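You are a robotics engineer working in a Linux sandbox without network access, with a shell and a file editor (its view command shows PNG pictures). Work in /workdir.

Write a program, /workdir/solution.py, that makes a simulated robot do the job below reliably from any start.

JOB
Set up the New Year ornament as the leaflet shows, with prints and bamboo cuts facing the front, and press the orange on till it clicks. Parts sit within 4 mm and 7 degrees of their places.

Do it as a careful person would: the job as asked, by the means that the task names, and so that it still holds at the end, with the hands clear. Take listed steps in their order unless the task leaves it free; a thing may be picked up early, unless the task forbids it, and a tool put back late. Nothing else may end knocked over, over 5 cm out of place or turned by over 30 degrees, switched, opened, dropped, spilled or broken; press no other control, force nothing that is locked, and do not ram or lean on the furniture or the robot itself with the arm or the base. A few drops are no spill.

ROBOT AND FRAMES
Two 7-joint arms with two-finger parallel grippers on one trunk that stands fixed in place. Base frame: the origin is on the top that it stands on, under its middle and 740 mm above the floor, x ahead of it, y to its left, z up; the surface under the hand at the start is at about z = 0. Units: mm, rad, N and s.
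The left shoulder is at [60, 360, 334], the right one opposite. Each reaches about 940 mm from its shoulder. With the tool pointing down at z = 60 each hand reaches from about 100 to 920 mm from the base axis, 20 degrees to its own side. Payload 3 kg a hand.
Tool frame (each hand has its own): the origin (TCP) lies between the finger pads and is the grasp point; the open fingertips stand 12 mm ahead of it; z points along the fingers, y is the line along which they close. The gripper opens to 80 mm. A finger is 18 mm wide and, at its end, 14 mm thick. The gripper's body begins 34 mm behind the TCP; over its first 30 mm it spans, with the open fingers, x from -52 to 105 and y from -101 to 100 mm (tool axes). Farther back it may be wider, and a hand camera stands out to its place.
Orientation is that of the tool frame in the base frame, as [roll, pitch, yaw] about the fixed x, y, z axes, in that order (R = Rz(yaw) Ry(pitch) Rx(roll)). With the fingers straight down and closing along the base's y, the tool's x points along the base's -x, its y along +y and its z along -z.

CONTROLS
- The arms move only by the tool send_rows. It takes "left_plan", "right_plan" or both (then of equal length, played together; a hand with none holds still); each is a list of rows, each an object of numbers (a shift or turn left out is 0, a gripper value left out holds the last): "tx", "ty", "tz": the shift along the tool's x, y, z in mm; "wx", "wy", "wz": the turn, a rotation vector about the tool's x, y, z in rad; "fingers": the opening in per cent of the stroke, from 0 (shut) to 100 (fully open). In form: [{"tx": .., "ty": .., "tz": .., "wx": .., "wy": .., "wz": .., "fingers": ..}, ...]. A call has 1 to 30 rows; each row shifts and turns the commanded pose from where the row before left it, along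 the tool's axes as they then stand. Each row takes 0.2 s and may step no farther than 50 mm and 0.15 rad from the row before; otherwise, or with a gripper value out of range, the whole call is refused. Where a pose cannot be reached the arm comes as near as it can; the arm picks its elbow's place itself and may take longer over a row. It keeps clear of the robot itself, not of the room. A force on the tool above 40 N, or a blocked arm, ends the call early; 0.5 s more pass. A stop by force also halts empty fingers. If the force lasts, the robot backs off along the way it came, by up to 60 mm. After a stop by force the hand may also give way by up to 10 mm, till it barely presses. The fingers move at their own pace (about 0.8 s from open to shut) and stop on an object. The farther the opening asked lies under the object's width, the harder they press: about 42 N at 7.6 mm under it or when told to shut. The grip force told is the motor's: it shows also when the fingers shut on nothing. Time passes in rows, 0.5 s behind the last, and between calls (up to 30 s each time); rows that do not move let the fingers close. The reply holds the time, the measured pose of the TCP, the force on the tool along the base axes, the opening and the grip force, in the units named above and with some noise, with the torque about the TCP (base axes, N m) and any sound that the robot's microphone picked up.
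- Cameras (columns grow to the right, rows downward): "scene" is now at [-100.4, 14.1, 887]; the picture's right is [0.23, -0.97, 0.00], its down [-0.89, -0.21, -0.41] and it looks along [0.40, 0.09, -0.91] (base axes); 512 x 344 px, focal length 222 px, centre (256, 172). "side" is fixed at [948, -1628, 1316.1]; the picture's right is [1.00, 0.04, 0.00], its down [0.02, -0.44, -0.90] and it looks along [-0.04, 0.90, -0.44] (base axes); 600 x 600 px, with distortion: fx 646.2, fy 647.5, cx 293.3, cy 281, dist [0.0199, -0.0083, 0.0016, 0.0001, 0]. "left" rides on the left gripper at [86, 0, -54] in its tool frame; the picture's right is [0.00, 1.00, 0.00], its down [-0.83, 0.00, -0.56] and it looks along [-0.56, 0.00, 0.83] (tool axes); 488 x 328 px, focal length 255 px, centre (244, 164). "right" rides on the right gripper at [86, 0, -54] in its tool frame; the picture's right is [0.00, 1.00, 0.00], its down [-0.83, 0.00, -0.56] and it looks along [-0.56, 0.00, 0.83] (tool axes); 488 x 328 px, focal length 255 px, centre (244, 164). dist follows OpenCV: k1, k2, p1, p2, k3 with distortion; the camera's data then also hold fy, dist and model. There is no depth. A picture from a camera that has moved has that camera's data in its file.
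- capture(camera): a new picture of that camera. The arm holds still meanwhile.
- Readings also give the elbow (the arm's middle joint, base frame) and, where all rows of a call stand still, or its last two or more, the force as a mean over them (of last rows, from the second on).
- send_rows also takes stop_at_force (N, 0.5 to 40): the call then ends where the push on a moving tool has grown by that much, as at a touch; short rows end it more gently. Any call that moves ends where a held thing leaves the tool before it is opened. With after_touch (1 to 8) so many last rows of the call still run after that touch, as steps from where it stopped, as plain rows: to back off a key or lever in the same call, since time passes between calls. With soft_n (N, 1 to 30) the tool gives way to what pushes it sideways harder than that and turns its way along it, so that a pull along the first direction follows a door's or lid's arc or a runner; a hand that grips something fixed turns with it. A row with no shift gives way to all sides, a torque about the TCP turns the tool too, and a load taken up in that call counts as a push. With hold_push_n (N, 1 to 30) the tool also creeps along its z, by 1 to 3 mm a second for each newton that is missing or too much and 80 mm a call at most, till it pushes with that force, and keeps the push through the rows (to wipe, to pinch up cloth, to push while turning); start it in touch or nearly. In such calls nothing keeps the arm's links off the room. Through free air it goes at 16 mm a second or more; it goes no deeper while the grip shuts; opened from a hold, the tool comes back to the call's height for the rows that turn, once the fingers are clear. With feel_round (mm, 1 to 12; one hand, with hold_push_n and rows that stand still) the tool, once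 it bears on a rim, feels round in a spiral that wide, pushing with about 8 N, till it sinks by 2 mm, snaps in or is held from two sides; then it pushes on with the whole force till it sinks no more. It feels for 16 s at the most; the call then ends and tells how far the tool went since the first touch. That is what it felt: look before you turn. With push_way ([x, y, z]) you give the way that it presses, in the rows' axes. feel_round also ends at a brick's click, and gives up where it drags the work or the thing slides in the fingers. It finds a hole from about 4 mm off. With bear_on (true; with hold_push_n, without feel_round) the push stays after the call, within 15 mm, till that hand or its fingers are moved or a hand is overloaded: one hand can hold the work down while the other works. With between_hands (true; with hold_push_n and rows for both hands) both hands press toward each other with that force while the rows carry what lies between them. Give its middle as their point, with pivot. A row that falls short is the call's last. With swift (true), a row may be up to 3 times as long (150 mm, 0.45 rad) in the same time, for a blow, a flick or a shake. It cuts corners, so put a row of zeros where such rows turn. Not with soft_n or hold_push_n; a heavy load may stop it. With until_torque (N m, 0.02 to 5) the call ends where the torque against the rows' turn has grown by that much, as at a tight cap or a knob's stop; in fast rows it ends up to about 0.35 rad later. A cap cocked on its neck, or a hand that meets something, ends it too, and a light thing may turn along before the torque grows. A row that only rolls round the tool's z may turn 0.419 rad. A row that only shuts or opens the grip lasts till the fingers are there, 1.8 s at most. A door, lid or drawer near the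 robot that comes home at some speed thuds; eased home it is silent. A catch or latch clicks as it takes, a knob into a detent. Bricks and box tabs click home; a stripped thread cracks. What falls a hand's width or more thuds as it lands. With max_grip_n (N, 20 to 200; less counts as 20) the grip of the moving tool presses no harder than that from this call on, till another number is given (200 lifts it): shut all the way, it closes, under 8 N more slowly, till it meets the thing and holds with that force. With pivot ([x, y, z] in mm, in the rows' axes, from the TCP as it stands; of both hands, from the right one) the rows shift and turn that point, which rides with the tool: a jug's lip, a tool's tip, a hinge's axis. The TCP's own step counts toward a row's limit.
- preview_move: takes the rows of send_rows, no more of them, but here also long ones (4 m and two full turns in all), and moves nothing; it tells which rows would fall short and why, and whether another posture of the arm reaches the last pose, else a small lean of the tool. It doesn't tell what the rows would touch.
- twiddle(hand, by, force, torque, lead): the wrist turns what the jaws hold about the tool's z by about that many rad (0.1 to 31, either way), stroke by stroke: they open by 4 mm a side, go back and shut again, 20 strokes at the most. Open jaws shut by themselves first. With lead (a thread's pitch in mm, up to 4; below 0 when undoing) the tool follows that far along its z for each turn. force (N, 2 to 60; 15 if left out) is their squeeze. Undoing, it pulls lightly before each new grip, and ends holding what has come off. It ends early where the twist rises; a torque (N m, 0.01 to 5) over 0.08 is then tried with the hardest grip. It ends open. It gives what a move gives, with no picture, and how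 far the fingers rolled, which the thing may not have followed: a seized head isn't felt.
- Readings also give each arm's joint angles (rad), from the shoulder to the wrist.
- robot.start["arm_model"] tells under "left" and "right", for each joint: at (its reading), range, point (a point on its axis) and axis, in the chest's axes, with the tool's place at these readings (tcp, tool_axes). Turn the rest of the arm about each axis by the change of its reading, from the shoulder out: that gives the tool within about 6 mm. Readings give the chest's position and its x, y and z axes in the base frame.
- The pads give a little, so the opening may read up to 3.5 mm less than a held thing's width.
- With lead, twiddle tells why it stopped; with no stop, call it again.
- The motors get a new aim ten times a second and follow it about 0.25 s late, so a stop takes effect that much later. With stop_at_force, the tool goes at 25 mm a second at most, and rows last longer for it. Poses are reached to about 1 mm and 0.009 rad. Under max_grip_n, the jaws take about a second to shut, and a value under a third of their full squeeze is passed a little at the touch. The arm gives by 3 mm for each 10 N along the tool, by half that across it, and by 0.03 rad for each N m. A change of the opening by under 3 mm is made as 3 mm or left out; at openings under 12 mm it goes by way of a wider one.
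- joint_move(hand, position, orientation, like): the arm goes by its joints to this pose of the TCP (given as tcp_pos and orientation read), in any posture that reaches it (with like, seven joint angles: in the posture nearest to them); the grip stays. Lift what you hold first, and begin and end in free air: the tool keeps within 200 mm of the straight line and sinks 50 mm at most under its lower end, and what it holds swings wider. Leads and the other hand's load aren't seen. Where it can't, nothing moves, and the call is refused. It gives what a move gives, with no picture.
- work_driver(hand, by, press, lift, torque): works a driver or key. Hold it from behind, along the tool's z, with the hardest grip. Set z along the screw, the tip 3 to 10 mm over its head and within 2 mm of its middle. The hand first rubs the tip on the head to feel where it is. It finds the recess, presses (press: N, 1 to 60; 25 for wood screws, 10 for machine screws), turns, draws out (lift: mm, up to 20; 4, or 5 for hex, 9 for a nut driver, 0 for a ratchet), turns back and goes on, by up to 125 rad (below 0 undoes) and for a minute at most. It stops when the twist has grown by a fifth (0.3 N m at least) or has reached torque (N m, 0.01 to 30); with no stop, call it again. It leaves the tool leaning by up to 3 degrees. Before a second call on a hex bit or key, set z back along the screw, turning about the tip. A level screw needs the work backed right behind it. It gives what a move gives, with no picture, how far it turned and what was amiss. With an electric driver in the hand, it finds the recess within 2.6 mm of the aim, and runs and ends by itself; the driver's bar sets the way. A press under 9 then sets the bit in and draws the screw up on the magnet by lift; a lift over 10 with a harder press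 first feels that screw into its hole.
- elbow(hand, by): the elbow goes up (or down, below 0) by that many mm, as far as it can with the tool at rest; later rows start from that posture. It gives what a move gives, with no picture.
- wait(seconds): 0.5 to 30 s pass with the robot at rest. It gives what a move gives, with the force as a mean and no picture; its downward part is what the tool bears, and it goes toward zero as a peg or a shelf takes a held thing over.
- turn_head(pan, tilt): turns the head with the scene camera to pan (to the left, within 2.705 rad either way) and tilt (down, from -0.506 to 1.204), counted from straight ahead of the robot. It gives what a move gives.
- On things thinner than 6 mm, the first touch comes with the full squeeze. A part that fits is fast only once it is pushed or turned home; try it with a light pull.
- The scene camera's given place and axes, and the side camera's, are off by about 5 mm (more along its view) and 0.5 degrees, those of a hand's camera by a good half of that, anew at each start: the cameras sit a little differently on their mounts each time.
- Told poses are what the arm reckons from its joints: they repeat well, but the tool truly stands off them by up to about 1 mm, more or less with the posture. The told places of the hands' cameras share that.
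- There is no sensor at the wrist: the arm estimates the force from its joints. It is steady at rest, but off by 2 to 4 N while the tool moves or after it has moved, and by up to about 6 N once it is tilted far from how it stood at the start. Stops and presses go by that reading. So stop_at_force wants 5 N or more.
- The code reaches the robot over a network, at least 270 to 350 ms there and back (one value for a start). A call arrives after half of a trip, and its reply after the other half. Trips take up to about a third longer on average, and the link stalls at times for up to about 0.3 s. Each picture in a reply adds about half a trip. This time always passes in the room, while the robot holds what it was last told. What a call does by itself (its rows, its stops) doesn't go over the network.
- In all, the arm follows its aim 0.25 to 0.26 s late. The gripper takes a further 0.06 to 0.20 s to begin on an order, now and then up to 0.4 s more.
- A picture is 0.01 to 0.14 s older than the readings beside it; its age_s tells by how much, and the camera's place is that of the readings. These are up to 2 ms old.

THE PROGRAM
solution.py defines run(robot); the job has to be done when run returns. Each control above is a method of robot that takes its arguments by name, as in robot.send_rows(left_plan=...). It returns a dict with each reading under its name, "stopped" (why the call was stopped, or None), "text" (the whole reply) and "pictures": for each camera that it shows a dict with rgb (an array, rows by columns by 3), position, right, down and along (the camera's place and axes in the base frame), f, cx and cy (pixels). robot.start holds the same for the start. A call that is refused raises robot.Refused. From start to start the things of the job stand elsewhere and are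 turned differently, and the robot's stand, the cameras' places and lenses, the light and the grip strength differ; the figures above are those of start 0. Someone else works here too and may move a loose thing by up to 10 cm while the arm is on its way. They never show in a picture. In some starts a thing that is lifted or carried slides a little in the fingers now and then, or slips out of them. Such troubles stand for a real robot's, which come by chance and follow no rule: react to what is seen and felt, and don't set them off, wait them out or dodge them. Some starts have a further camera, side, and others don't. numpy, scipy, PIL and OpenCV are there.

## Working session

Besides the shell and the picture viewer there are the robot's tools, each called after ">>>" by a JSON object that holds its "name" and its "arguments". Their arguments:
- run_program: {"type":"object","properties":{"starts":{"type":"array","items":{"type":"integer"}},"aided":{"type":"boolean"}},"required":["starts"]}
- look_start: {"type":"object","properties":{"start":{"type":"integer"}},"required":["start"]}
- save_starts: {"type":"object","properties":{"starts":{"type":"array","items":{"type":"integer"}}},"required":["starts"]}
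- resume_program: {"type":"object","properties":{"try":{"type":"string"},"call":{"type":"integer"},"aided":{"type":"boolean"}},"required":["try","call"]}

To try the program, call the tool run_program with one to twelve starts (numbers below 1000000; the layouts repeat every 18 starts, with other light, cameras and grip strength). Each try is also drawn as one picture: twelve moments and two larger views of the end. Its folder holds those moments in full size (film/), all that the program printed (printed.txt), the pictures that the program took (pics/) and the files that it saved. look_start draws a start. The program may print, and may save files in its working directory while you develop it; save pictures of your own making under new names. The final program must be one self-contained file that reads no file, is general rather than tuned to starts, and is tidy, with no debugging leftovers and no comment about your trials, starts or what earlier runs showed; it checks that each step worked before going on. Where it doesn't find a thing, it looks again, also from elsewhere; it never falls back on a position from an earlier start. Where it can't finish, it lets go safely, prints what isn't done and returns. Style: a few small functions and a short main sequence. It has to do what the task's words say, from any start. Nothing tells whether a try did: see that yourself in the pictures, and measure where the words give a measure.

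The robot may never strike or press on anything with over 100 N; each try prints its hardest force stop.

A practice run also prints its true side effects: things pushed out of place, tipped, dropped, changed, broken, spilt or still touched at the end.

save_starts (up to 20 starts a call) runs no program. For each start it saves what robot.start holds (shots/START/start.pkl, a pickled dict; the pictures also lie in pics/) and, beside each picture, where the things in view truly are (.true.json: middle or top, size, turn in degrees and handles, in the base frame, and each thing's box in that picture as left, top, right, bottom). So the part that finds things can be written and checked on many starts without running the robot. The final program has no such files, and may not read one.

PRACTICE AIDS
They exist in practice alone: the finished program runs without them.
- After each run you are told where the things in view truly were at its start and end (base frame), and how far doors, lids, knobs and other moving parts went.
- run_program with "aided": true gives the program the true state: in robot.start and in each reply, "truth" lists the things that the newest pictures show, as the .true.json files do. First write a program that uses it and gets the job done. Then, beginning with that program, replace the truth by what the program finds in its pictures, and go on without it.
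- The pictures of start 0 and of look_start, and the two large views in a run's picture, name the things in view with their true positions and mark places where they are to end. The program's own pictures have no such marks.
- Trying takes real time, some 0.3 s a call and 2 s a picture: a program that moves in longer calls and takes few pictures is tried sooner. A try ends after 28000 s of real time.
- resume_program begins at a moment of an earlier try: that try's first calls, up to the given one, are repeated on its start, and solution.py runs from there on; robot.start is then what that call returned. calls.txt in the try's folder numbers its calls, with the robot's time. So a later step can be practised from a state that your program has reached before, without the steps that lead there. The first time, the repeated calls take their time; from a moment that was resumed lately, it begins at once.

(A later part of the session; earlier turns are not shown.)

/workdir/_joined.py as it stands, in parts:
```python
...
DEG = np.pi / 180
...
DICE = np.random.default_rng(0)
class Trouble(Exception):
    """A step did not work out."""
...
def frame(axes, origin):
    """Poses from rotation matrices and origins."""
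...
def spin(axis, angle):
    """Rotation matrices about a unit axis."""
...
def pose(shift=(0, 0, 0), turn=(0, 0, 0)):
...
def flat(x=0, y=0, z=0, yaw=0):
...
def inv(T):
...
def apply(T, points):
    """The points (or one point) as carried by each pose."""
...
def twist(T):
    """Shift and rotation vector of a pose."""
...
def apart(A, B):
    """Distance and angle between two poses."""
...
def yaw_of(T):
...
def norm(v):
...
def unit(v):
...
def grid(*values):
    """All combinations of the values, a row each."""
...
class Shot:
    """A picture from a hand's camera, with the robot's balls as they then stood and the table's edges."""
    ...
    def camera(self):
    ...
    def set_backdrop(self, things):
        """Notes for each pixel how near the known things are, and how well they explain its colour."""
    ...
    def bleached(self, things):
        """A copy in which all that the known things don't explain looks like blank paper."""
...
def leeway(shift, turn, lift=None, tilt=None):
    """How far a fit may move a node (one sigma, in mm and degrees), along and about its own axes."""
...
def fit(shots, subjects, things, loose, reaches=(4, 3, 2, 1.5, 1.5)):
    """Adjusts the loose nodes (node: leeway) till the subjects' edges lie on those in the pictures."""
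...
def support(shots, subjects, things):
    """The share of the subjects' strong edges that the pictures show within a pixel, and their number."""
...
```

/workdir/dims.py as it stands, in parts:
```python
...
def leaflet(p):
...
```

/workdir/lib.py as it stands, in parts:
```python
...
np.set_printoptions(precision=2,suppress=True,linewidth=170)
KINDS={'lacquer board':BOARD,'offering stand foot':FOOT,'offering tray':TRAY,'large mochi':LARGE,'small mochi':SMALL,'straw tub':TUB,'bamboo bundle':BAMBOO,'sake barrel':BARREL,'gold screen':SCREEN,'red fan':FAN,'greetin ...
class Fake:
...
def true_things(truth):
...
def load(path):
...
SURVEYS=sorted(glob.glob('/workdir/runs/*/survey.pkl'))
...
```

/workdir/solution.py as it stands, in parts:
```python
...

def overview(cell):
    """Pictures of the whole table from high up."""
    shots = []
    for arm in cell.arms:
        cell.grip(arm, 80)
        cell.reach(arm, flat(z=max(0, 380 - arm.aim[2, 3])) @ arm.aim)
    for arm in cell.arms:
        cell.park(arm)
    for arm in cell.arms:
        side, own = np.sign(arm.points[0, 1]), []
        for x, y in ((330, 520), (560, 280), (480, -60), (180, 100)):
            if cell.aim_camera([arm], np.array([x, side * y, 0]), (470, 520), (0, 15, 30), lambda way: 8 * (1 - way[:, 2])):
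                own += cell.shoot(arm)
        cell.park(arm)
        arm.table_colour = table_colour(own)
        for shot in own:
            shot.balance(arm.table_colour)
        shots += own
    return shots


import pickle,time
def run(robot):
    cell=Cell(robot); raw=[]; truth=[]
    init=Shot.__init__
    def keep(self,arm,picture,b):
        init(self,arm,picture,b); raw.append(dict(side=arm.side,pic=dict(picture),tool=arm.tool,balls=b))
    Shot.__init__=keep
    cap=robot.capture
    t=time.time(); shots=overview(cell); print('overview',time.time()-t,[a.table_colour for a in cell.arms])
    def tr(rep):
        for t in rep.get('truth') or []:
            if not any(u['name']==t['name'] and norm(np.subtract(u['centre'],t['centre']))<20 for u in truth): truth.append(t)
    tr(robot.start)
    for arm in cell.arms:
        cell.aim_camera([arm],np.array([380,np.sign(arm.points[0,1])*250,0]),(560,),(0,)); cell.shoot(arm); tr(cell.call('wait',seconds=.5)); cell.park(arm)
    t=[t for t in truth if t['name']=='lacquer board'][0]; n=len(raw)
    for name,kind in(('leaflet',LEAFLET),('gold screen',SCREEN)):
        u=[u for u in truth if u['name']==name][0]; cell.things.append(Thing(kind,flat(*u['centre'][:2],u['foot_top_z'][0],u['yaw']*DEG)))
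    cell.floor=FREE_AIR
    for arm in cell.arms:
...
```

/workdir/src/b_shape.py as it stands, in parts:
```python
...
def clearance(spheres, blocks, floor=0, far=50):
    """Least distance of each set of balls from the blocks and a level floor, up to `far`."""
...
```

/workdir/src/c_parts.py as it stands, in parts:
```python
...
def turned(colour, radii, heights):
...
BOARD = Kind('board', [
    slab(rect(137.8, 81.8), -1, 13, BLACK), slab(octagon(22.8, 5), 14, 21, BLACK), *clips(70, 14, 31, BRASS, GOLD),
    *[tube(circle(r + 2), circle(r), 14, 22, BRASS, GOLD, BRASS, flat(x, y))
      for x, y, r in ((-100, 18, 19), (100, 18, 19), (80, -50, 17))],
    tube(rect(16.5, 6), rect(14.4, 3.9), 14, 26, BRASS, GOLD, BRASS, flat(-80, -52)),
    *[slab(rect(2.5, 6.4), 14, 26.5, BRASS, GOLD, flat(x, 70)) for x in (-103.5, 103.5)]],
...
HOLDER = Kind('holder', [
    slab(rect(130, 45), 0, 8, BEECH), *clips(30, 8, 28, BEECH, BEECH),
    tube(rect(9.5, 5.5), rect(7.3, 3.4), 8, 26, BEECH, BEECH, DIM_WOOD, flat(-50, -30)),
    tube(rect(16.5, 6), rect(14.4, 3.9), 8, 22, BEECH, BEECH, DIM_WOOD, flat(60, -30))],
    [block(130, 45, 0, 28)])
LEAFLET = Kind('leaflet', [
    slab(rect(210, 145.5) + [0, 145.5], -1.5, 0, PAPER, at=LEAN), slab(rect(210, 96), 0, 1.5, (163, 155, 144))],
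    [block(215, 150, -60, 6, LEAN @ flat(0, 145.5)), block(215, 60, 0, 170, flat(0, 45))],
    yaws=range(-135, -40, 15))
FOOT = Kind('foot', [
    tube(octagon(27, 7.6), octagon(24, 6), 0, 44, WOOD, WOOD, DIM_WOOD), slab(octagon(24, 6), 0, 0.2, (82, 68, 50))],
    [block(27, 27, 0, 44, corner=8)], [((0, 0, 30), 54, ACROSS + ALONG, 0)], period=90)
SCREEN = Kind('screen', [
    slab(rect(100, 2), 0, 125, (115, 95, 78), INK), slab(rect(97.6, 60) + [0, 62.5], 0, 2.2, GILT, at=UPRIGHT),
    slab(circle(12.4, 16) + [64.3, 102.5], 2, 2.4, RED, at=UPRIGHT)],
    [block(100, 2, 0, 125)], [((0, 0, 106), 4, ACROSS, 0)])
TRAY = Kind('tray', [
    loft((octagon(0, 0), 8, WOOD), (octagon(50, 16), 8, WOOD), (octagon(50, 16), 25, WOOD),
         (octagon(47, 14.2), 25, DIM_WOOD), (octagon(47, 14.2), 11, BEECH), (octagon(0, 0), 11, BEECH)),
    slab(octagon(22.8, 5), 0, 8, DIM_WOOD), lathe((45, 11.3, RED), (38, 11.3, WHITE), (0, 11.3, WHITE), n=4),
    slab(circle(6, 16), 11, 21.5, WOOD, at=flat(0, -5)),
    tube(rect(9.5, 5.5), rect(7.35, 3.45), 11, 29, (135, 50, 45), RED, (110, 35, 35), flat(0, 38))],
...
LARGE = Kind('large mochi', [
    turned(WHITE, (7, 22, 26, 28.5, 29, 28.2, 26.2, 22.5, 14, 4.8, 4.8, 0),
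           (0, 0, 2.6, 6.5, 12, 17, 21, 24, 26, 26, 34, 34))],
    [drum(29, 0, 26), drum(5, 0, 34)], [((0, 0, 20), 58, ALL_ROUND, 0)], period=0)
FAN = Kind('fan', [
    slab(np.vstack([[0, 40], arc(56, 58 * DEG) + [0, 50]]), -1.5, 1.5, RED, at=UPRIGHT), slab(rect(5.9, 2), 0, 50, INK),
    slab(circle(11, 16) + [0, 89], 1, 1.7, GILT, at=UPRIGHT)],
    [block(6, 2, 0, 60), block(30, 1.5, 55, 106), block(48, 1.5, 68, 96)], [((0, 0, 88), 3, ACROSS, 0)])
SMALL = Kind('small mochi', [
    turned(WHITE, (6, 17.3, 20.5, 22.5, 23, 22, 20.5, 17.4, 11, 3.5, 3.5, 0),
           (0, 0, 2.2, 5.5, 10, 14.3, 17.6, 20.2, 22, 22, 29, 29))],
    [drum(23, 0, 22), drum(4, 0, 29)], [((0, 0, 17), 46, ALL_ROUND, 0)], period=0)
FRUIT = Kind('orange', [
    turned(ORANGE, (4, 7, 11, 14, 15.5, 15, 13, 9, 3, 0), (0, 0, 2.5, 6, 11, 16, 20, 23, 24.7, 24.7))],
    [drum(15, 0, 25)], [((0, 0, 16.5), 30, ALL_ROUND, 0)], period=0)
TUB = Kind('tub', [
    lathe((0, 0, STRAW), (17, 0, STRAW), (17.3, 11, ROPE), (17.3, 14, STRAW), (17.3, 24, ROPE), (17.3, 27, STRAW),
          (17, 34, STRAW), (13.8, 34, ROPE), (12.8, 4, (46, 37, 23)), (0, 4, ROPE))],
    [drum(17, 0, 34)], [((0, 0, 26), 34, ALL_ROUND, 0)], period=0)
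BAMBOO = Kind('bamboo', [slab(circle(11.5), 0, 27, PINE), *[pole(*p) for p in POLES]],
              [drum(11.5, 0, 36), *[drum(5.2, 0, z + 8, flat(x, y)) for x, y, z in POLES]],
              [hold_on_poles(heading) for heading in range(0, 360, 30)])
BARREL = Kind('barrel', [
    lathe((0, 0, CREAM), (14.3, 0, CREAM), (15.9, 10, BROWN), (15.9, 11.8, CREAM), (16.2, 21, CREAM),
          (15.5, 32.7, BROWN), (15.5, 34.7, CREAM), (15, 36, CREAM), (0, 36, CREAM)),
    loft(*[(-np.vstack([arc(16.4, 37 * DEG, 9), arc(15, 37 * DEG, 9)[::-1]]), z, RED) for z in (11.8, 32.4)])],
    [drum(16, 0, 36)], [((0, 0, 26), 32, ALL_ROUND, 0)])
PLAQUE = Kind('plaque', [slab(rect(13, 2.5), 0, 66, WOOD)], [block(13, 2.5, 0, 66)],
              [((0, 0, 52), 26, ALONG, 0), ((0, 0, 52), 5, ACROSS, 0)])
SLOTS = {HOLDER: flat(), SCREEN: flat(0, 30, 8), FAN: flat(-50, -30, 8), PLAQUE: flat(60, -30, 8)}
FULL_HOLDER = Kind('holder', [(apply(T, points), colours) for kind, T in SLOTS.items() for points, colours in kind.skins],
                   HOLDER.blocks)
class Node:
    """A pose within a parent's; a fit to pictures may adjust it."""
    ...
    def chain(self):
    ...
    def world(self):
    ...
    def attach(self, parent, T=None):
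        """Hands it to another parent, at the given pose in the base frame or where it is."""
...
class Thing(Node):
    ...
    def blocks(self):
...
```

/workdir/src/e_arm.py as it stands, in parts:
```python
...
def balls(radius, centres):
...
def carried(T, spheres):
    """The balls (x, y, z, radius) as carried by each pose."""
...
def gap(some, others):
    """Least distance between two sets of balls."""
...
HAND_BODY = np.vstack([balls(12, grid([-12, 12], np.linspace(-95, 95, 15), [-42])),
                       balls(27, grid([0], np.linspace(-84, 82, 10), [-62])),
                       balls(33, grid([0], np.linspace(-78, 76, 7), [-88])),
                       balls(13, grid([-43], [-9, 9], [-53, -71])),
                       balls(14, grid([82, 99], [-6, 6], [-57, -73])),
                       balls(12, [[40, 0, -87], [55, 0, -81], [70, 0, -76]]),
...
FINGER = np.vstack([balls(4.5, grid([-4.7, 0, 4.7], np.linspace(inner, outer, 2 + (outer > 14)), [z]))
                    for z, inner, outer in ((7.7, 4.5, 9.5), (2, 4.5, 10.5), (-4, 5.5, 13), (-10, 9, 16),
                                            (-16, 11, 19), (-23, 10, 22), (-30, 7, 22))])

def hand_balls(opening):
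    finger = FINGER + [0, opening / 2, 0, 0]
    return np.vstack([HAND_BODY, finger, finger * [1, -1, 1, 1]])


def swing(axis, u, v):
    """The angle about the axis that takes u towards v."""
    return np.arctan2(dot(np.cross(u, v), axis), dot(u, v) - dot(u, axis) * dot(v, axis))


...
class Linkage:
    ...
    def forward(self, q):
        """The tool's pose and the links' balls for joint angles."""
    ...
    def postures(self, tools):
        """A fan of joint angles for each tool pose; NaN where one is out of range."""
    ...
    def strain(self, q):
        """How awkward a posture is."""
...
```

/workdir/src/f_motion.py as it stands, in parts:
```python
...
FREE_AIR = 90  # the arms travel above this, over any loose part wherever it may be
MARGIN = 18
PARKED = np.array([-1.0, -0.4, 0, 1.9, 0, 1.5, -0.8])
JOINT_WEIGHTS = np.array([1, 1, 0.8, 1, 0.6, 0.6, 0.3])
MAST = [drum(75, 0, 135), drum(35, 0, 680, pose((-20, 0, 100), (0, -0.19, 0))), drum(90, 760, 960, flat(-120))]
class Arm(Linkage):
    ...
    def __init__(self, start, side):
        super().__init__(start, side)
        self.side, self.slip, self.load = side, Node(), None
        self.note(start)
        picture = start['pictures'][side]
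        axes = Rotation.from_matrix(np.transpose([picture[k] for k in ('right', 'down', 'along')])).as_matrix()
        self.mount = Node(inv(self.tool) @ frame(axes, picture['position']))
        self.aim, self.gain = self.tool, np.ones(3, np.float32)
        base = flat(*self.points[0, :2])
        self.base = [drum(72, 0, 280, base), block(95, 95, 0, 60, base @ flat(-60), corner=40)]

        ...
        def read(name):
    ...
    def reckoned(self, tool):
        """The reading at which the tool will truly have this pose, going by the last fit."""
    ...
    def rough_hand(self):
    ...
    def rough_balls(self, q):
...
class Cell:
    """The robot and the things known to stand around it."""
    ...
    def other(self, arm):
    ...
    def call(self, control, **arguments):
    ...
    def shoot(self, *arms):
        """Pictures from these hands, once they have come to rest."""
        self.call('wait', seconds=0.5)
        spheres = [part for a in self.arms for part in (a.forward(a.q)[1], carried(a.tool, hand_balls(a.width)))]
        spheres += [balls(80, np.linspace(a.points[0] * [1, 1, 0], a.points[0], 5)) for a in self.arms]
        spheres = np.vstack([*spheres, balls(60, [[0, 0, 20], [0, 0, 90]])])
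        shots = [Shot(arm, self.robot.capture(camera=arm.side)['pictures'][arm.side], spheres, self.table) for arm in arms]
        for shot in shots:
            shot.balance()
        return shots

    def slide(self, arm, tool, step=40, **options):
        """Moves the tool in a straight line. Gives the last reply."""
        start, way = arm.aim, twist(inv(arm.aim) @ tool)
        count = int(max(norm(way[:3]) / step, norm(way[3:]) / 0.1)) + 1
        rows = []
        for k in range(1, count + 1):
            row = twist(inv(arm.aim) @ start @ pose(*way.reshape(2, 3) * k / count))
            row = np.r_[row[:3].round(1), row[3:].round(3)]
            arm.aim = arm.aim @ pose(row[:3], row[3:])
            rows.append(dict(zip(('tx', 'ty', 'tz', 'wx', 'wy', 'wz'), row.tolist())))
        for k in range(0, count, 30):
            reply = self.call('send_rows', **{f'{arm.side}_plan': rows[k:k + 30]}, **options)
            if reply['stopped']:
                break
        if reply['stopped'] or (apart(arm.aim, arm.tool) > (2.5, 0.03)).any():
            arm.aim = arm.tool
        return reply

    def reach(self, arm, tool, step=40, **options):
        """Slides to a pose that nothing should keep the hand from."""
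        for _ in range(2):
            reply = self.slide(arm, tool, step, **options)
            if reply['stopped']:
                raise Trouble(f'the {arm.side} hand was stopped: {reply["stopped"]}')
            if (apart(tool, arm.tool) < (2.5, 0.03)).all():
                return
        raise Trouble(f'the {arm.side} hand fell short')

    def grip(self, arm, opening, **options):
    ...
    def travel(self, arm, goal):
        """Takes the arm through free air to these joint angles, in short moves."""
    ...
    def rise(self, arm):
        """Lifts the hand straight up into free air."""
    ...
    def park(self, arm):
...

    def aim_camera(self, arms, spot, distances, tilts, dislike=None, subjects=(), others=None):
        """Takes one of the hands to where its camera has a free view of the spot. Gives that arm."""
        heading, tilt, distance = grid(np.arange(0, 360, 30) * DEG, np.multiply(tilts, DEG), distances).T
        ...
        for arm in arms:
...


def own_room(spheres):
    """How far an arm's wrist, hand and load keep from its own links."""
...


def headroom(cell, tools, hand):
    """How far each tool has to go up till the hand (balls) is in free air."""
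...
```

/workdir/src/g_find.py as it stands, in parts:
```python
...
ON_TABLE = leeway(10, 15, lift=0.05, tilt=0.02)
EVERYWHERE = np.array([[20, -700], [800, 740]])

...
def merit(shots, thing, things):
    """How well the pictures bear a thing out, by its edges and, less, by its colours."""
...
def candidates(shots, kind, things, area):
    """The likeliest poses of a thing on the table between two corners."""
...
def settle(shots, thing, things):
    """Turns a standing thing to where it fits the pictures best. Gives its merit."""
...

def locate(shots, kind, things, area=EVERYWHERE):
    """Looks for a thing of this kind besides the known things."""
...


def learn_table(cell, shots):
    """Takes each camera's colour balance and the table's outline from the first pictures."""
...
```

```bash
cd /workdir && python - <<'EOF'
p='/workdir/src/g_find.py'; s=open(p).read()
old=s[s.index("def locate("):s.index("def learn_table")]
new='''def locate(shots, kind, things, area):
    """The best match for a thing of this kind besides the known things: its merit and its pose."""
    if kind is LEAFLET:
        shots = [shot.bleached(things) for shot in shots]
    for shot in shots:
        shot.set_backdrop(things)
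    best = 0, None
    for T in candidates(shots, kind, things, area):
        thing = Thing(kind, T)
        best = max(best, (settle(shots, thing, things + [thing]), thing.T), key=lambda pair: pair[0])
        if best[0] > 1:
            break
    return best


def find(cell, shots, kind, things, near=None):
    """The pose of a thing on the table. Where the pictures don't show it clearly, the hands look again."""
    needed = {LEAFLET: 0.4, BOARD: 0.75, FULL_HOLDER: 0.8}.get(kind, CLEAR)
    area = EVERYWHERE if near is None else near[:2] + np.array([[-150], [150]])
    spots, fresh = [near] * 3 * (near is not None) + list(grid((220, 500), (-450, -150, 150, 450), [0])), []
    while True:
        score, T = locate(shots, kind, things, area) if shots else (0, None)
        if score > needed:
            return T
        if not spots:
            raise Trouble(f'the {kind.name} is nowhere to be seen')
        spot, way = spots.pop(0), unit(np.r_[DICE.normal(size=2), 0])
        area = area if spot is near else EVERYWHERE
        fresh += cell.look(spot, (400, 470), (15, 30), lambda towards: 3 * towards @ way)
        if score > needed - 0.3:
            fresh += cell.look(T[:3, 3], (250, 330, 450), (15, 35), lambda towards: -3 * towards @ way)
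        shots = fresh[-4:]


'''
s=s.replace(old,new).replace("EVERYWHERE = np","CLEAR = 0.88  # the merit from which a thing counts as seen\nEVERYWHERE = np")
s+='''

def overview(cell):
    """Pictures of the whole table from high up."""
    shots = []
    for arm in cell.arms:
        cell.grip(arm, 80)
        cell.reach(arm, flat(z=max(0, 380 - arm.aim[2, 3])) @ arm.aim)
    for arm in cell.arms:
        cell.park(arm)
    for arm in cell.arms:
        side = np.sign(arm.points[0, 1])
        for x, y in ((180, 100), (330, 500), (540, 300), (440, -60)):
            shots += cell.look([x, side * y, 0], (470, 520), (0, 15, 30), lambda towards: -8 * towards[:, 2], [arm])
        shots += cell.look([680, 100 + side * 100, 80], (520, 570), (30, 40), lambda towards: 8 * towards[:, 0], [arm])
        cell.park(arm)
    if len({shot.arm for shot in shots}) < 2:
        raise Trouble('a hand gets no view of the table')
    learn_table(cell, shots)
    return shots


def calibrate(cell, board, shots):
    """Finds how the cameras sit on the hands, from views of the board all round. Adds these to the shots."""
    for arm in cell.arms:
        ways = np.zeros((1, 3))
        for tilt in (0, 40, 40, 50):
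            for shot in cell.look(board.T[:3, 3], (250, 290), [tilt], lambda w: 3 * np.maximum(w @ ways.T, 0).sum(1), [arm]):
                shots.append(shot)
                ways = np.vstack([ways, unit((shot.camera() - board.T)[:3, 3] * [1, 1, 0]) * (tilt > 0)])
        cell.park(arm)
    loose = {board: leeway(4, 2, 0.05, 0.02), **{arm.mount: leeway(4, 0.5) for arm in cell.arms}}
    fit(shots, [board], cell.things, loose, (5, 4, 3, 2))
    fit(shots, [board], cell.things, loose | {shot.stance: leeway(0.3, 0.05) for shot in shots}, (2, 1.5, 1.5))


def survey(cell):
    """Finds every thing on the table."""
    shots, things = overview(cell), cell.things
    board = Thing(BOARD, find(cell, shots, BOARD, things))
    things.append(board)
    loose = {board: leeway(8, 3, 0.05, 0.02), **{arm.mount: leeway(4, 0.5) for arm in cell.arms}}
    fit(shots, [board], things, loose, (6, 4, 3, 2, 1.5))
    holder = Thing(HOLDER, find(cell, shots, FULL_HOLDER, things))
    things += [holder] + [Thing(kind, T, holder) for kind, T in SLOTS.items() if kind is not HOLDER]
    things.append(Thing(LEAFLET, find(cell, shots, LEAFLET, things)))
    cell.floor = FREE_AIR
    calibrate(cell, board, shots)
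    fit(shots, things[1:5], things, {holder: ON_TABLE})
    for kind in (TRAY, FOOT, LARGE, SMALL, FRUIT, BAMBOO, BAMBOO, BARREL, TUB, TUB):
        things.append(Thing(kind, find(cell, shots, kind, things)))
'''
open(p,'w').write(s)

p='/workdir/src/f_motion.py'; s=open(p).read()
old=s[s.index("    def aim_camera"):s.index("def own_room")]
new='''    def aim_camera(self, arms, spot, distances, tilts, dislike, subjects=(), others=None):
        """Takes one of the hands to where its camera has a free view of the spot. Gives that arm, or None."""
        heading, tilt, distance = grid(np.arange(0, 360, 20) * DEG, np.multiply(tilts, DEG), distances).T
        looking_down = frame([Y, X, -Z], np.outer(distance, Z))
        cameras = flat(*spot, heading) @ frame(spin(Y, -tilt), np.zeros(3)) @ looking_down
        towards = unit(cameras[:, :3, 3] - spot)
        sight = np.stack([balls(8, spot + towards * s) for s in np.linspace(45, min(distances) - 40, 16)], 1)
        hidden = clearance(sight, self.blocks(subjects), -np.inf) < 0
        if others is not None:
            hidden |= gap(sight, others[others[:, 3] > 8]) < -8
        wish, options = 4 * hidden + distance / 200 + dislike(towards), []
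        for arm in arms:
            Q = arm.postures(cameras @ inv(arm.mount.T))
            cost = np.nan_to_num(arm.strain(Q) / 2 + norm((Q - arm.q) * JOINT_WEIGHTS) / 6, nan=np.inf) + wish[:, None]
            best = np.argsort(cost, 1)[:, :12:4]
            Q, cost = np.take_along_axis(Q, best[..., None], 1), np.take_along_axis(cost, best, 1)
            Q, cost = Q[cost < np.inf], cost[cost < np.inf] + 10 * (arm.gain.max() > GLARE)
            if len(Q):
                rooms = self.room(arm, Q, self.other(arm).rough_balls(PARKED) if others is None else others)
                options += [(c, arm, q) for c, q, room in zip(cost, Q, rooms) if room > 3]
        for _, arm, q in sorted(options, key=lambda option: option[0])[:12:3]:
            try:
                if others is None:
                    self.park(self.other(arm))
                self.travel(arm, q)
                return arm
            except Trouble as trouble:
                print(f'Trying another view: {trouble}')
        return None

    def look(self, spot, distances, tilts, dislike, arms=None, subjects=()):
        """A list with a picture of the spot, or without where no hand gets there."""
        arm = self.aim_camera(arms or self.arms, np.array(spot, float), distances, tilts, dislike, subjects)
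        return self.shoot(arm) if arm else []


'''
s=s.replace(old,new).replace("MARGIN = 18\n","MARGIN = 18\nGLARE = 1.45  # the gain above which a camera no longer shows pale things\n")
open(p,'w').write(s)

p='/workdir/src/e_arm.py'; s=open(p).read()
old=s[s.index("def hand_balls"):s.index("def swing(")]
new='''def hand_balls(tools, openings):
    fingers = [carried(tools @ flat(yaw=yaw) @ flat(y=openings / 2), FINGER) for yaw in (0, np.pi)]
    return np.concatenate([carried(tools, HAND_BODY), *fingers], -2)


'''
s=s.replace(old,new); open(p,'w').write(s)
p='/workdir/src/f_motion.py'; s=open(p).read()
s=s.replace("carried(a.tool, hand_balls(a.width))","hand_balls(a.tool, a.width)"); open(p,'w').write(s)
p='/workdir/src/c_parts.py'; s=open(p).read()
s=s.replace("24.5)","25.5)"); open(p,'w').write(s)
EOF
cat > src/h_grasp.py <<'EOF'
# ---------------------------------------------------------------- choosing a grasp

DOWN = np.diag([-1.0, 1.0, -1.0, 1.0])
SPARE_TO_TAKE, SPARE_TO_LEAVE = (9, 14, 22), (7, 11)  # by how much the jaws may stand wider than the part


def grasps(kind):
    """Tool poses in a thing's frame, widths, dislikes, and a family: grasps that only its symmetry tells apart."""
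    rows = [(flat(*point, heading * DEG) @ pose(turn=(0, pitch * DEG, 0)) @ DOWN, width, dislike,
             hash((k, pitch, heading % kind.period if kind.period else 0)))
            for k, (point, width, headings, dislike) in enumerate(kind.holds)
            for heading in headings for pitch in range(0, 360, 15)]
    return map(np.array, zip(*rows))


def hand_room(tools, widths, spares, blocks):
    """For each tool pose the opening that leaves the most room on the way down to it, and that room."""
    openings = np.clip(np.add.outer(spares, widths), 14, 80) * (np.array(spares)[:, None] > 0)
    path = flat(z=np.array([0, 7, 15, 25, 40, 60, 90, 130])[:, None]) @ tools
    rooms = np.array([clearance(hand_balls(path, opening), blocks, far=12).min(0) for opening in openings])
    best = (rooms + openings / 100).argmax(0), np.arange(len(tools))
    return openings[best], rooms[best]


def postures_over(cell, arm, tools, hand):
    """For each tool pose the best posture in free air from which to go straight down to it, and its cost."""
    height = headroom(cell, tools, hand)
    Q = arm.postures(flat(z=np.minimum([0 * height, height, height + 70], 500)) @ tools)
    cost = np.nan_to_num(arm.strain(Q).max(0) + norm(Q[2] - Q[0]) / 2, nan=np.inf)
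    few = np.argsort(cost, 1)[:, :15:3]
    Q, cost = np.nan_to_num(np.take_along_axis(Q, few[None, ..., None], 2)), np.take_along_axis(cost, few, 1)
    spheres, parked = arm.rough_balls(Q[0]), cell.other(arm).rough_balls(PARKED)
    room = np.minimum.reduce([clearance(spheres[..., 5:16, :], cell.blocks(), 40) - 10, own_room(spheres),
                              cell.room(arm, Q[1], parked)])
    cost = np.where(room > 0, cost + np.exp(-np.maximum(room, 0) / 10), np.inf)
    best = np.arange(len(tools)), cost.argmin(1)
    return Q[1][best], cost[best]


class Approaches:
    """Ways for the hands to come down to each of some tool poses, with their openings, postures and costs."""

    def __init__(self, cell, arms, tools, widths, spares, blocks):
        self.tools, self.opening = tools, np.zeros(len(tools))
        tilt, room = np.arccos(np.clip(-tools[:, 2, 2], -1, 1)), np.zeros(len(tools))
        steep = tilt < 70 * DEG
        if steep.any():
            self.opening[steep], room[steep] = hand_room(tools[steep], widths[steep], spares, blocks)
        free = room > 0.8
        self.q, self.cost = np.zeros((len(arms), len(tools), 7)), np.full((len(arms), len(tools)), np.inf)
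        for k, arm in enumerate(arms if free.any() else ()):
            self.q[k, free], cost = postures_over(cell, arm, tools[free], arm.rough_hand())
            self.cost[k, free] = cost + 8 * np.exp(-room[free] / 3) + 2 * tilt[free] ** 2

    def best(self, extra=0):
        """The numbers of the arm and of the tool pose that cost least."""
        cost = self.cost + extra
        if not np.isfinite(cost.min()):
            raise Trouble('no hand has room there')
        return np.unravel_index(cost.argmin(), cost.shape)


def blocks_with(cell, thing, T):
    """What is in the way once the thing stands at this pose."""
    return cell.blocks([thing]) + Thing(thing.kind, T).blocks()


def plan_pick(cell, thing, goal):
    """A grasp that serves to take the thing and to set it at the goal: arm, posture, hold, width and opening."""
    holds, widths, dislikes, family = grasps(thing.kind)
    taking = Approaches(cell, cell.arms, thing.world() @ holds, widths, SPARE_TO_TAKE, cell.blocks())
    leaving = Approaches(cell, cell.arms, goal @ holds, widths, SPARE_TO_LEAVE, blocks_with(cell, thing, goal))
    a, k = taking.best(dislikes + np.where(family[:, None] == family, leaving.cost[:, None], np.inf).min(2))
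    return cell.arms[a], taking.q[a, k], holds[k], widths[k], taking.opening[k]


def plan_place(cell, arm, goal):
    """The posture over the goal and the opening to let go with. A thing that is alike all round is turned to suit."""
    thing, hold = arm.load, inv(arm.load.world()) @ arm.stance.T
    turns = flat(yaw=np.arange(0, 360, thing.kind.period or 15) * DEG)
    ways = Approaches(cell, [arm], goal @ turns @ hold, np.full(len(turns), arm.span), SPARE_TO_LEAVE,
                      blocks_with(cell, thing, goal))
    _, k = ways.best(norm((ways.q - arm.q) * JOINT_WEIGHTS) / 8)
    thing.T = thing.T @ inv(turns[k])
    return ways.q[0, k], ways.opening[k]
EOF
cat > src/i_job.py <<'EOF'
# ---------------------------------------------------------------- taking and setting a part

GRIP = 25  # N
TOUCH = 7  # N
STANCE = leeway(0.7, 0.1)
SLIP = np.array([3, 0.4, 3, 0.7 * DEG, 5 * DEG, 0.7 * DEG])


class Seat:
    """A part's place on its base; `depth` is how far it sinks into or onto what holds it there."""

    def __init__(self, thing, base, offset, depth):
        self.thing, self.base, self.offset, self.depth = thing, base, np.array(offset, float), depth

    def goal(self):
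        front = self.base if self.base.kind.period else self.base.chain()[0]
        return flat(*apply(self.base.world(), self.offset), yaw_of(front.world()))

    def miss(self):
        """How far the part is beside and above its place, and by how much it is tilted and turned."""
        T, period = inv(self.goal()) @ self.thing.world(), self.thing.kind.period * DEG
        turn = abs((yaw_of(T) + period / 2) % period - period / 2) if period else 0
        return np.array([norm(T[:2, 3]), T[2, 3], np.arccos(min(T[2, 2], 1)) / DEG, turn / DEG])

    def taken(self):
        return (abs(self.miss()) < (2.5, 2.5, 4, 5)).all()


def seen(cell, shots, thing):
    """The merit of a thing where it is believed to be."""
    for shot in shots:
        shot.set_backdrop([other for other in cell.things if other is not thing])
    return merit(shots, thing, cell.things)


def from_front(thing):
    """A dislike of all views but those of the thing's front."""
    return lambda towards: 4 * towards @ thing.world()[:3, 1]


def study(cell, thing):
    """Makes out from close by which way a thing faces."""
    shots = []
    for _ in range(4):
        spot = apply(thing.world(), thing.shape.middle)
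        shots += cell.look(spot, (190, 230, 270), (40, 50), from_front(thing), subjects=[thing])
        if not shots or seen(cell, shots, thing) < 0.3 or settle(shots, thing, cell.things) < CLEAR:
            raise Lost(thing)
        if min(unit((shot.camera()[:3, 3] - spot) * [1, 1, 0]) @ thing.world()[:3, 1] for shot in shots) < -0.5:
            return


class Lost(Trouble):
    def __init__(self, thing):
        super().__init__(f'the {thing.name} is not where it was')
        self.thing = thing


def take(cell, seat):
    """Picks the part up. Gives the arm that holds it."""
    thing = seat.thing
    if thing.kind in (BAMBOO, BARREL):
        study(cell, thing)
    arm, q, hold, width, opening = plan_pick(cell, thing, seat.goal())
    cell.park(cell.other(arm))
    cell.travel(arm, q)
    shots = cell.shoot(arm)
    cell.grip(arm, opening)
    tips = (thing.world() @ hold)[2, 3] - 15
    above = apply(thing.world(), thing.shape.corners)[:, 2].max() + 10 - tips
    for height in (above, 0):
        fit(shots, [thing], cell.things, {thing: leeway(2, 3, 0.3, 0.1)})
        LOG('take', cell, seat, shots)
        cell.reach(arm, flat(z=height) @ thing.world() @ hold, stop_at_force=12)
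        shots = cell.shoot(arm)
    fit(shots, [thing], cell.things, {thing: leeway(2, 3, 0.3, 0.1)})
    LOG('between', cell, seat, shots)
    cell.grip(arm, 0, max_grip_n=GRIP)
    LOG('gripped %.1f of %.1f' % (arm.width, width), cell, seat, [])
    if not -4.5 < arm.width - width < 3 or arm.width < 0.4:
        raise Lost(thing)
    arm.slip.T, arm.load, arm.span = np.eye(4), thing, width
    thing.attach(arm.slip)
    thing.T = flat(y=-apply(thing.T, hold[:3, 3])[1]) @ thing.T
    cell.reach(arm, flat(z=22) @ arm.aim, step=6)
    cell.rise(arm)
    return arm


def watch(cell, arms, seat):
    """Measures the part against its base."""
    shots, thing, board = cell.shoot(*arms), seat.thing, seat.base.chain()[0]
    loose = {shot.stance: STANCE for shot in shots}
    loose |= {seat.base: leeway(0.3, 0.3, 0.01, 0.01), board: leeway(1.5, 0.7, 0.01, 0.01)}
    if thing is arms[0].load:
        loose |= {arms[0].slip: SLIP, thing: leeway(0.2, 3, tilt=0.3)}
    else:
        loose[thing] = leeway(2, 4, tilt=2)
    fit(shots, [thing, *seat.base.chain()], cell.things, loose, (6, 4, 3, 2, 1.5, 1.5))
    LOG('watch', cell, seat, shots)
    return shots


def steer(arm, goal):
    """The tool pose that takes the load to the goal. A slight turn is left out, as it would be less exact."""
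    now = arm.load.world()
    if apart(now, goal)[1] * max(arm.load.shape.radius, 50) < 0.7:
        return frame(arm.aim[:3, :3], arm.tool[:3, 3] + goal[:3, 3] - now[:3, 3])
    return arm.reckoned(goal @ inv(now) @ arm.stance.T)


def bring_watcher(cell, arm, seat):
    """Puts the other hand where it sees the part go in. Gives the arms whose cameras are of use."""
    thing, goal = seat.thing, seat.goal()
    hand = carried(goal @ inv(thing.world()) @ arm.stance.T, arm.rough_hand())
    lower = arm.postures(goal @ inv(thing.world()) @ arm.stance.T)
    lower = arm.forward(lower[np.nan_to_num(norm(lower - arm.q), nan=np.inf).argmin()])[1]
    others = np.vstack([arm.rough_balls(arm.q), hand, np.nan_to_num(lower)])
    own = unit((arm.tool @ arm.mount.T - arm.tool)[:3, 3] * [1, 1, 0])
    front = goal[:3, 1] * (2 if thing.kind in (BAMBOO, BARREL, FAN, SCREEN) else 0.5)
    watcher = cell.aim_camera([cell.other(arm)], goal[:3, 3] + (seat.depth + 8) * Z, (200, 240, 280, 340), (40, 50, 60),
                              lambda towards: towards @ front + 1.5 * (towards @ own) ** 2, seat.base.chain(), others)
    return [arm, watcher] if watcher else [arm]


def insert(cell, arms, seat):
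    """Lines the held part up over its place and lets it sink in, till it is there or meets something."""
    arm = arms[0]
    for height in (seat.depth + 20, seat.depth + 4, seat.depth + 4, seat.depth + 4):
        cell.reach(arm, steer(arm, flat(z=height) @ seat.goal()), stop_at_force=12)
        watch(cell, arms, seat)
        if height < seat.depth + 10 and (seat.miss()[[0, 2, 3]] < (0.8, 1.2, 1.2)).all():
            break
    tool = steer(arm, flat(z=0.5) @ seat.goal())
    cell.reach(arm, flat(z=seat.depth + 2.5) @ tool)
    reply = cell.slide(arm, tool, step=1.3, stop_at_force=TOUCH)
    LOG('inserted %s %s' % (reply['stopped'], arm.force), cell, seat, [])
    watch(cell, arms, seat)


def put(cell, arm, seat):
    """Sets the held part in its place and lets go."""
    thing = seat.thing
    q, opening = plan_place(cell, arm, seat.goal())
    cell.travel(arm, q)
    arms = bring_watcher(cell, arm, seat)
    for _ in range(3):
        insert(cell, arms, seat)
        if thing.kind is FRUIT:
            reply = cell.call('send_rows', **{f'{arm.side}_plan': [{}] * 12}, hold_push_n=28, push_way=(-arm.tool[2, :3]).tolist())
            print(reply['text'], list(reply))
            arm.aim = arm.tool
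            watch(cell, arms, seat)
        if seat.taken():
            break
    else:
        raise Trouble(f'the {thing.name} does not go into its place')
    cell.grip(arm, opening)
    thing.attach(seat.base)
    arm.load = None
    cell.reach(arm, flat(z=25) @ arm.aim, step=8)
    cell.rise(arm)
    watch(cell, arms, seat)
    if not seat.taken():
        raise Trouble(f'the {thing.name} does not sit right')
    T = thing.world()
    thing.attach(seat.base, flat(*T[:2, 3], seat.goal()[2, 3], yaw_of(T)))


# ---------------------------------------------------------------- the job

def leaflet_steps(things):
    """The seats, in the order of the leaflet."""
    def the(kind, number=0):
        return [thing for thing in things if thing.kind is kind][number]
    board = the(BOARD)
    return [Seat(the(FOOT), board, (0, 0, 14), 7), Seat(the(SCREEN), board, (0, 70, 14), 18),
            Seat(the(TRAY), the(FOOT), (0, 0, 36), 8),
            Seat(the(LARGE), the(TRAY), (0, -5, 11.3), 10.5), Seat(the(FAN), the(TRAY), (0, 38, 11), 18),
            Seat(the(SMALL), the(LARGE), (0, 0, 26), 8),
            Seat(the(FRUIT), the(SMALL), (0, 0, 22), 7),
            Seat(the(TUB), board, (-100, 18, 14), 8), Seat(the(TUB, 1), board, (100, 18, 14), 8),
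            Seat(the(BAMBOO), the(TUB), (0, 0, 4), 30), Seat(the(BAMBOO, 1), the(TUB, 1), (0, 0, 4), 30),
            Seat(the(BARREL), board, (80, -50, 14), 8), Seat(the(PLAQUE), board, (-80, -52, 14), 12)]


def run(robot):
    cell = Cell(robot)
    survey(cell)
    LOG('survey', cell, None, [])
    for seat in leaflet_steps(cell.things):
        put(cell, take(cell, seat), seat)
    for arm in cell.arms:
        cell.park(arm)
EOF
cat > dev_log.py <<'EOF'
import pickle,time,traceback
np.set_printoptions(precision=1,suppress=True,linewidth=200)
_NAMES={'lacquer board':'board','offering stand foot':'foot','offering tray':'tray','straw tub':'tub','bamboo bundle':'bamboo','sake barrel':'barrel','gold screen':'screen','red fan':'fan','greeting plaque':'plaque','toy orange':'orange','ornament holder':'holder'}
_S=dict(truth=[],n=0,t0=time.time(),log=open('log.txt','w'),shots=0)
def _p(*a): print(*a,file=_S['log'],flush=True)
def _truth_err(thing):
    T=thing.world(); c=apply(T,thing.shape.middle)
    u=[u for u in _S['truth'] if _NAMES.get(u['name'],u['name'])==thing.name]
    if not u: return ''
    u=min(u,key=lambda u:norm(u['centre']-c)); p=thing.kind.period or 1e-3
    return 'err %s yaw %.0f tilt %.0f/%s'%(c-u['centre'],(yaw_of(T)/DEG-u['yaw']+p/2)%p-p/2,np.arccos(min(T[2,2],1))/DEG,u['tilt'])
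def LOG(what,cell,seat,shots):
    _S['n']+=1; n=_S['n']; head='%3d c%d t%.0f'%(n,_S.get('calls',0),time.time()-_S['t0'])
    if seat is None:
        for t in cell.things: _p(head,what,t.name,t.world()[:3,3],'%.0f'%(yaw_of(t.world())/DEG),_truth_err(t))
        return
    t=seat.thing; m=''
    if shots:
        m='merit %.2f '%seen(cell,shots,t)+' '.join('%s%.2f/%d'%(s.arm.side[0],*support([s],[t],cell.things)) for s in shots)
        state=dict(what=what,thing=cell.things.index(t),base=cell.things.index(seat.base),things=[(x.name,x.world()) for x in cell.things],truth=_S['truth'],
                   shots=[dict(side=s.arm.side,jpg=cv2.imencode('.png',s.raw)[1],f=s.f,centre=s.centre,stance=s.stance.T,tool=s.tool,mount=s.arm.mount.T,gain=s.arm.gain,balls=s.balls,table=s.table,width=s.width,load=s.arm.load is t) for s in shots])
        pickle.dump(state,open('s%03d.pkl'%n,'wb'))
    arm=[a for a in cell.arms if a.load is t]
    _p(head,t.name,what,m,'miss',seat.miss() if what=='watch' else '',_truth_err(t) if shots else '','slip %s'%(twist(arm[0].slip.T)*[1,1,1,57,57,57]) if arm and shots else '')
_run,_init,_call=run,Shot.__init__,Cell.call
def _keep(self,arm,picture,*a):
    _init(self,arm,picture,*a); self.raw=picture['rgb']; self.tool=arm.tool; self.width=arm.width
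Shot.__init__=_keep
def _logged(self,control,**k):
    r=_call(self,control,**k); _S['calls']=_S.get('calls',0)+1
    if r['stopped']: _p('    stopped:',control,r['stopped'])
    if r.get('sound') or 'heard' in r['text'] or 'click' in r['text'] or 'thud' in r['text']: _p('    sound:',r.get('sound'),r['text'][-200:].replace('\n',' | '))
    return r
Cell.call=_logged
def run(robot):
    cap=robot.capture
    def capture(**k):
        r=cap(**k); _S['calls']=_S.get('calls',0)+1
        for t in r.get('truth') or []:
            same=[u for u in _S['truth'] if u['name']==t['name']]
            if len(same)>=(2 if t['name'] in('straw tub','bamboo bundle') else 1) or any(norm(np.subtract(u['centre'],t['centre']))<15 for u in same):
                seen_now=[x['centre'] for x in r['truth'] if x is not t]
                same=[u for u in same if u['centre'] not in seen_now] or same
                _S['truth'].remove(min(same,key=lambda u:norm(np.subtract(u['centre'],t['centre']))))
            _S['truth']=_S['truth']+[t]
        return r
    robot.capture=capture
    try: _run(robot)
    except Exception:
        _p(traceback.format_exc()); print(traceback.format_exc()[-400:])
EOF
sed -i 's/self.side, self.slip, self.load = side, Node(), None/self.side, self.slip, self.load, self.span = side, Node(), None, 0/' src/f_motion.py
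cat > t13.py <<'EOF'
from lib import *
for path in SURVEYS[int(sys.argv[1])::2]:
    D=pickle.load(open(path,'rb')); cell=Cell(Fake(D['start'])); cell.things=true_things(D['truth']); cell.floor=FREE_AIR
    for a in cell.arms: a.q=PARKED
    line=''
    for seat in leaflet_steps(cell.things):
        t0=time.time()
        try:
            arm,q,hold,width,op=plan_pick(cell,seat.thing,seat.goal())
            arm.q=q; arm.stance=arm.slip.parent=Node(seat.thing.world()@hold); seat.thing.attach(arm.slip); arm.load=seat.thing; arm.span=width
            q2,op2=plan_place(cell,arm,seat.goal()); H=inv(seat.thing.world())@arm.stance.T
            room=hand_room((seat.goal()@H)[None],np.array([width]),SPARE_TO_LEAVE,blocks_with(cell,seat.thing,seat.goal()))[1][0]
            line+='%s %s p%.0f w%.0f %.0f/%.0f r%.1f (%.0fs); '%(seat.thing.name[:5],arm.side[0],np.arccos(-hold[2,2])/DEG,width,op,op2,room,time.time()-t0)
        except Trouble as e: line+='%s FAIL %s; '%(seat.thing.name,e)
        for a in cell.arms: a.q=PARKED; a.load=None
        seat.thing.attach(seat.base,seat.goal())
    print(path[14:26],line,flush=True)
EOF
export OMP_NUM_THREADS=1 OPENBLAS_NUM_THREADS=1; python t13.py 0 > o1.txt 2>&1 & python t13.py 1 > o2.txt 2>&1; wait; cat o1.txt o2.txt
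```

```text
014_start0/s foot l p15 w54 76/65 r5.5 (0s); scree l p0 w4 26/15 r5.5 (0s); tray r p15 w3 25/14 r1.3 (2s); large r p0 w58 80/65 r3.1 (2s); fan l p15 w3 25/14 r5.5 (0s); small l p30 w46 68/57 r4.4 (2s); orang r p15 w30 52/41 r3.6 (2s); tub r p15 w34 56/45 r4.8 (1s); tub FAIL no hand has room there; bambo l p45 w21 43/32 r4.1 (1s); bamboo FAIL no hand has room there; barre r p15 w32 54/43 r4.8 (2s); plaqu l p15 w26 48/33 r3.2 (0s); 
015_start14/ foot l p15 w54 76/65 r5.5 (0s); scree r p0 w4 26/15 r5.5 (0s); tray r p0 w3 25/14 r2.3 (2s); large l p0 w58 80/65 r3.1 (2s); fan l p0 w3 25/14 r5.5 (0s); small r p0 w46 68/57 r5.5 (2s); orang r p0 w30 52/41 r4.5 (2s); tub FAIL no hand has room there; tub r p30 w34 56/45 r4.5 (2s); bamboo FAIL no hand has room there; bamboo FAIL no hand has room there; barrel FAIL no hand has room there; plaque FAIL no hand has room there; 
015_start3/s foot r p0 w54 76/65 r5.5 (0s); scree r p0 w4 26/15 r5.5 (0s); tray l p0 w3 25/14 r2.3 (2s); large r p0 w58 80/65 r3.1 (2s); fan l p0 w3 25/14 r5.5 (0s); small r p0 w46 68/57 r5.5 (2s); orang l p0 w30 52/41 r4.5 (2s); tub l p15 w34 56/45 r4.8 (2s); tub FAIL no hand has room there; bambo l p60 w21 43/32 r5.5 (1s); bamboo FAIL no hand has room there; barre l p15 w32 54/43 r4.8 (2s); plaqu l p15 w26 48/33 r3.2 (0s); 
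015_start5/s foot r p15 w54 76/65 r5.5 (0s); scree l p0 w4 26/15 r5.5 (0s); tray l p0 w3 25/14 r2.3 (2s); large r p0 w58 80/65 r3.1 (2s); fan l p0 w3 25/14 r5.5 (0s); small l p15 w46 68/57 r4.8 (2s); orang r p0 w30 52/41 r4.5 (2s); tub l p15 w34 56/45 r4.8 (2s); tub l p15 w34 56/45 r4.8 (2s); bamboo FAIL no hand has room there; bamboo FAIL no hand has room there; barrel FAIL no hand has room there; plaqu l p15 w26 48/33 r3.2 (0s); 
015_start54/ foot l p15 w54 76/65 r5.5 (0s); scree l p0 w4 26/15 r5.5 (0s); tray r p15 w3 25/14 r1.3 (2s); large r p0 w58 80/65 r3.1 (2s); fan l p15 w3 25/14 r5.5 (0s); small l p30 w46 68/57 r4.4 (2s); orang r p15 w30 52/41 r3.6 (2s); tub r p15 w34 56/45 r4.8 (2s); tub FAIL no hand has room there; bambo l p45 w21 43/32 r4.1 (1s); bamboo FAIL no hand has room there; barre r p15 w32 54/43 r4.8 (2s); plaqu l p15 w26 48/33 r3.2 (0s); 
015_start1/s foot r p0 w54 76/65 r5.5 (0s); scree r p0 w4 26/15 r5.5 (0s); tray l p45 w3 25/14 r1.2 (2s); large r p0 w58 80/65 r3.1 (2s); fan l p0 w3 25/14 r5.5 (0s); small l p0 w46 68/57 r5.5 (2s); orang r p0 w30 52/41 r4.5 (2s); tub r p15 w34 56/45 r4.8 (2s); tub l p15 w34 56/45 r4.8 (1s); bambo l p45 w19 41/30 r4.5 (1s); bambo l p45 w19 41/30 r4.5 (1s); barre r p15 w32 54/43 r3.0 (2s); plaqu r p15 w26 48/33 r3.2 (0s); 
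015_start2/s foot l p15 w54 76/65 r5.5 (0s); scree r p0 w4 26/15 r5.5 (0s); tray r p0 w3 25/14 r2.3 (2s); large r p0 w58 80/65 r3.1 (2s); fan r p0 w3 25/14 r5.5 (0s); small r p0 w46 68/57 r5.5 (2s); orang r p0 w30 52/41 r4.5 (2s); tub r p15 w34 56/45 r4.8 (2s); tub l p15 w34 56/45 r4.8 (2s); bamboo FAIL no hand has room there; bamboo FAIL no hand has room there; barre l p15 w32 54/43 r4.8 (2s); plaqu r p15 w26 48/33 r3.2 (0s); 
015_start35/ foot r p15 w54 76/65 r5.5 (0s); scree l p0 w4 26/15 r5.5 (0s); tray r p0 w3 25/14 r2.3 (2s); large r p0 w58 80/65 r3.1 (2s); fan l p0 w3 25/14 r5.5 (0s); small r p0 w46 68/57 r5.5 (2s); orang r p0 w30 52/41 r4.5 (2s); tub l p15 w34 56/45 r4.8 (2s); tub l p45 w34 56/45 r4.7 (2s); bamboo FAIL no hand has room there; bambo r p45 w21 43/32 r5.5 (1s); barre r p15 w32 54/43 r4.8 (2s); plaqu r p15 w26 48/33 r3.2 (0s); 
015_start53/ foot r p15 w54 76/65 r5.5 (0s); scree l p0 w4 26/15 r5.5 (0s); tray r p0 w3 25/14 r2.3 (2s); large r p0 w58 80/65 r3.1 (2s); fan l p0 w3 25/14 r5.5 (0s); small r p0 w46 68/57 r5.5 (2s); orang r p0 w30 52/41 r4.5 (2s); tub l p15 w34 56/45 r4.8 (2s); tub l p45 w34 56/45 r4.7 (2s); bamboo FAIL no hand has room there; bambo r p45 w21 43/32 r5.5 (1s); barre r p15 w32 54/43 r4.8 (2s); plaqu r p15 w26 48/33 r3.2 (0s); 
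```

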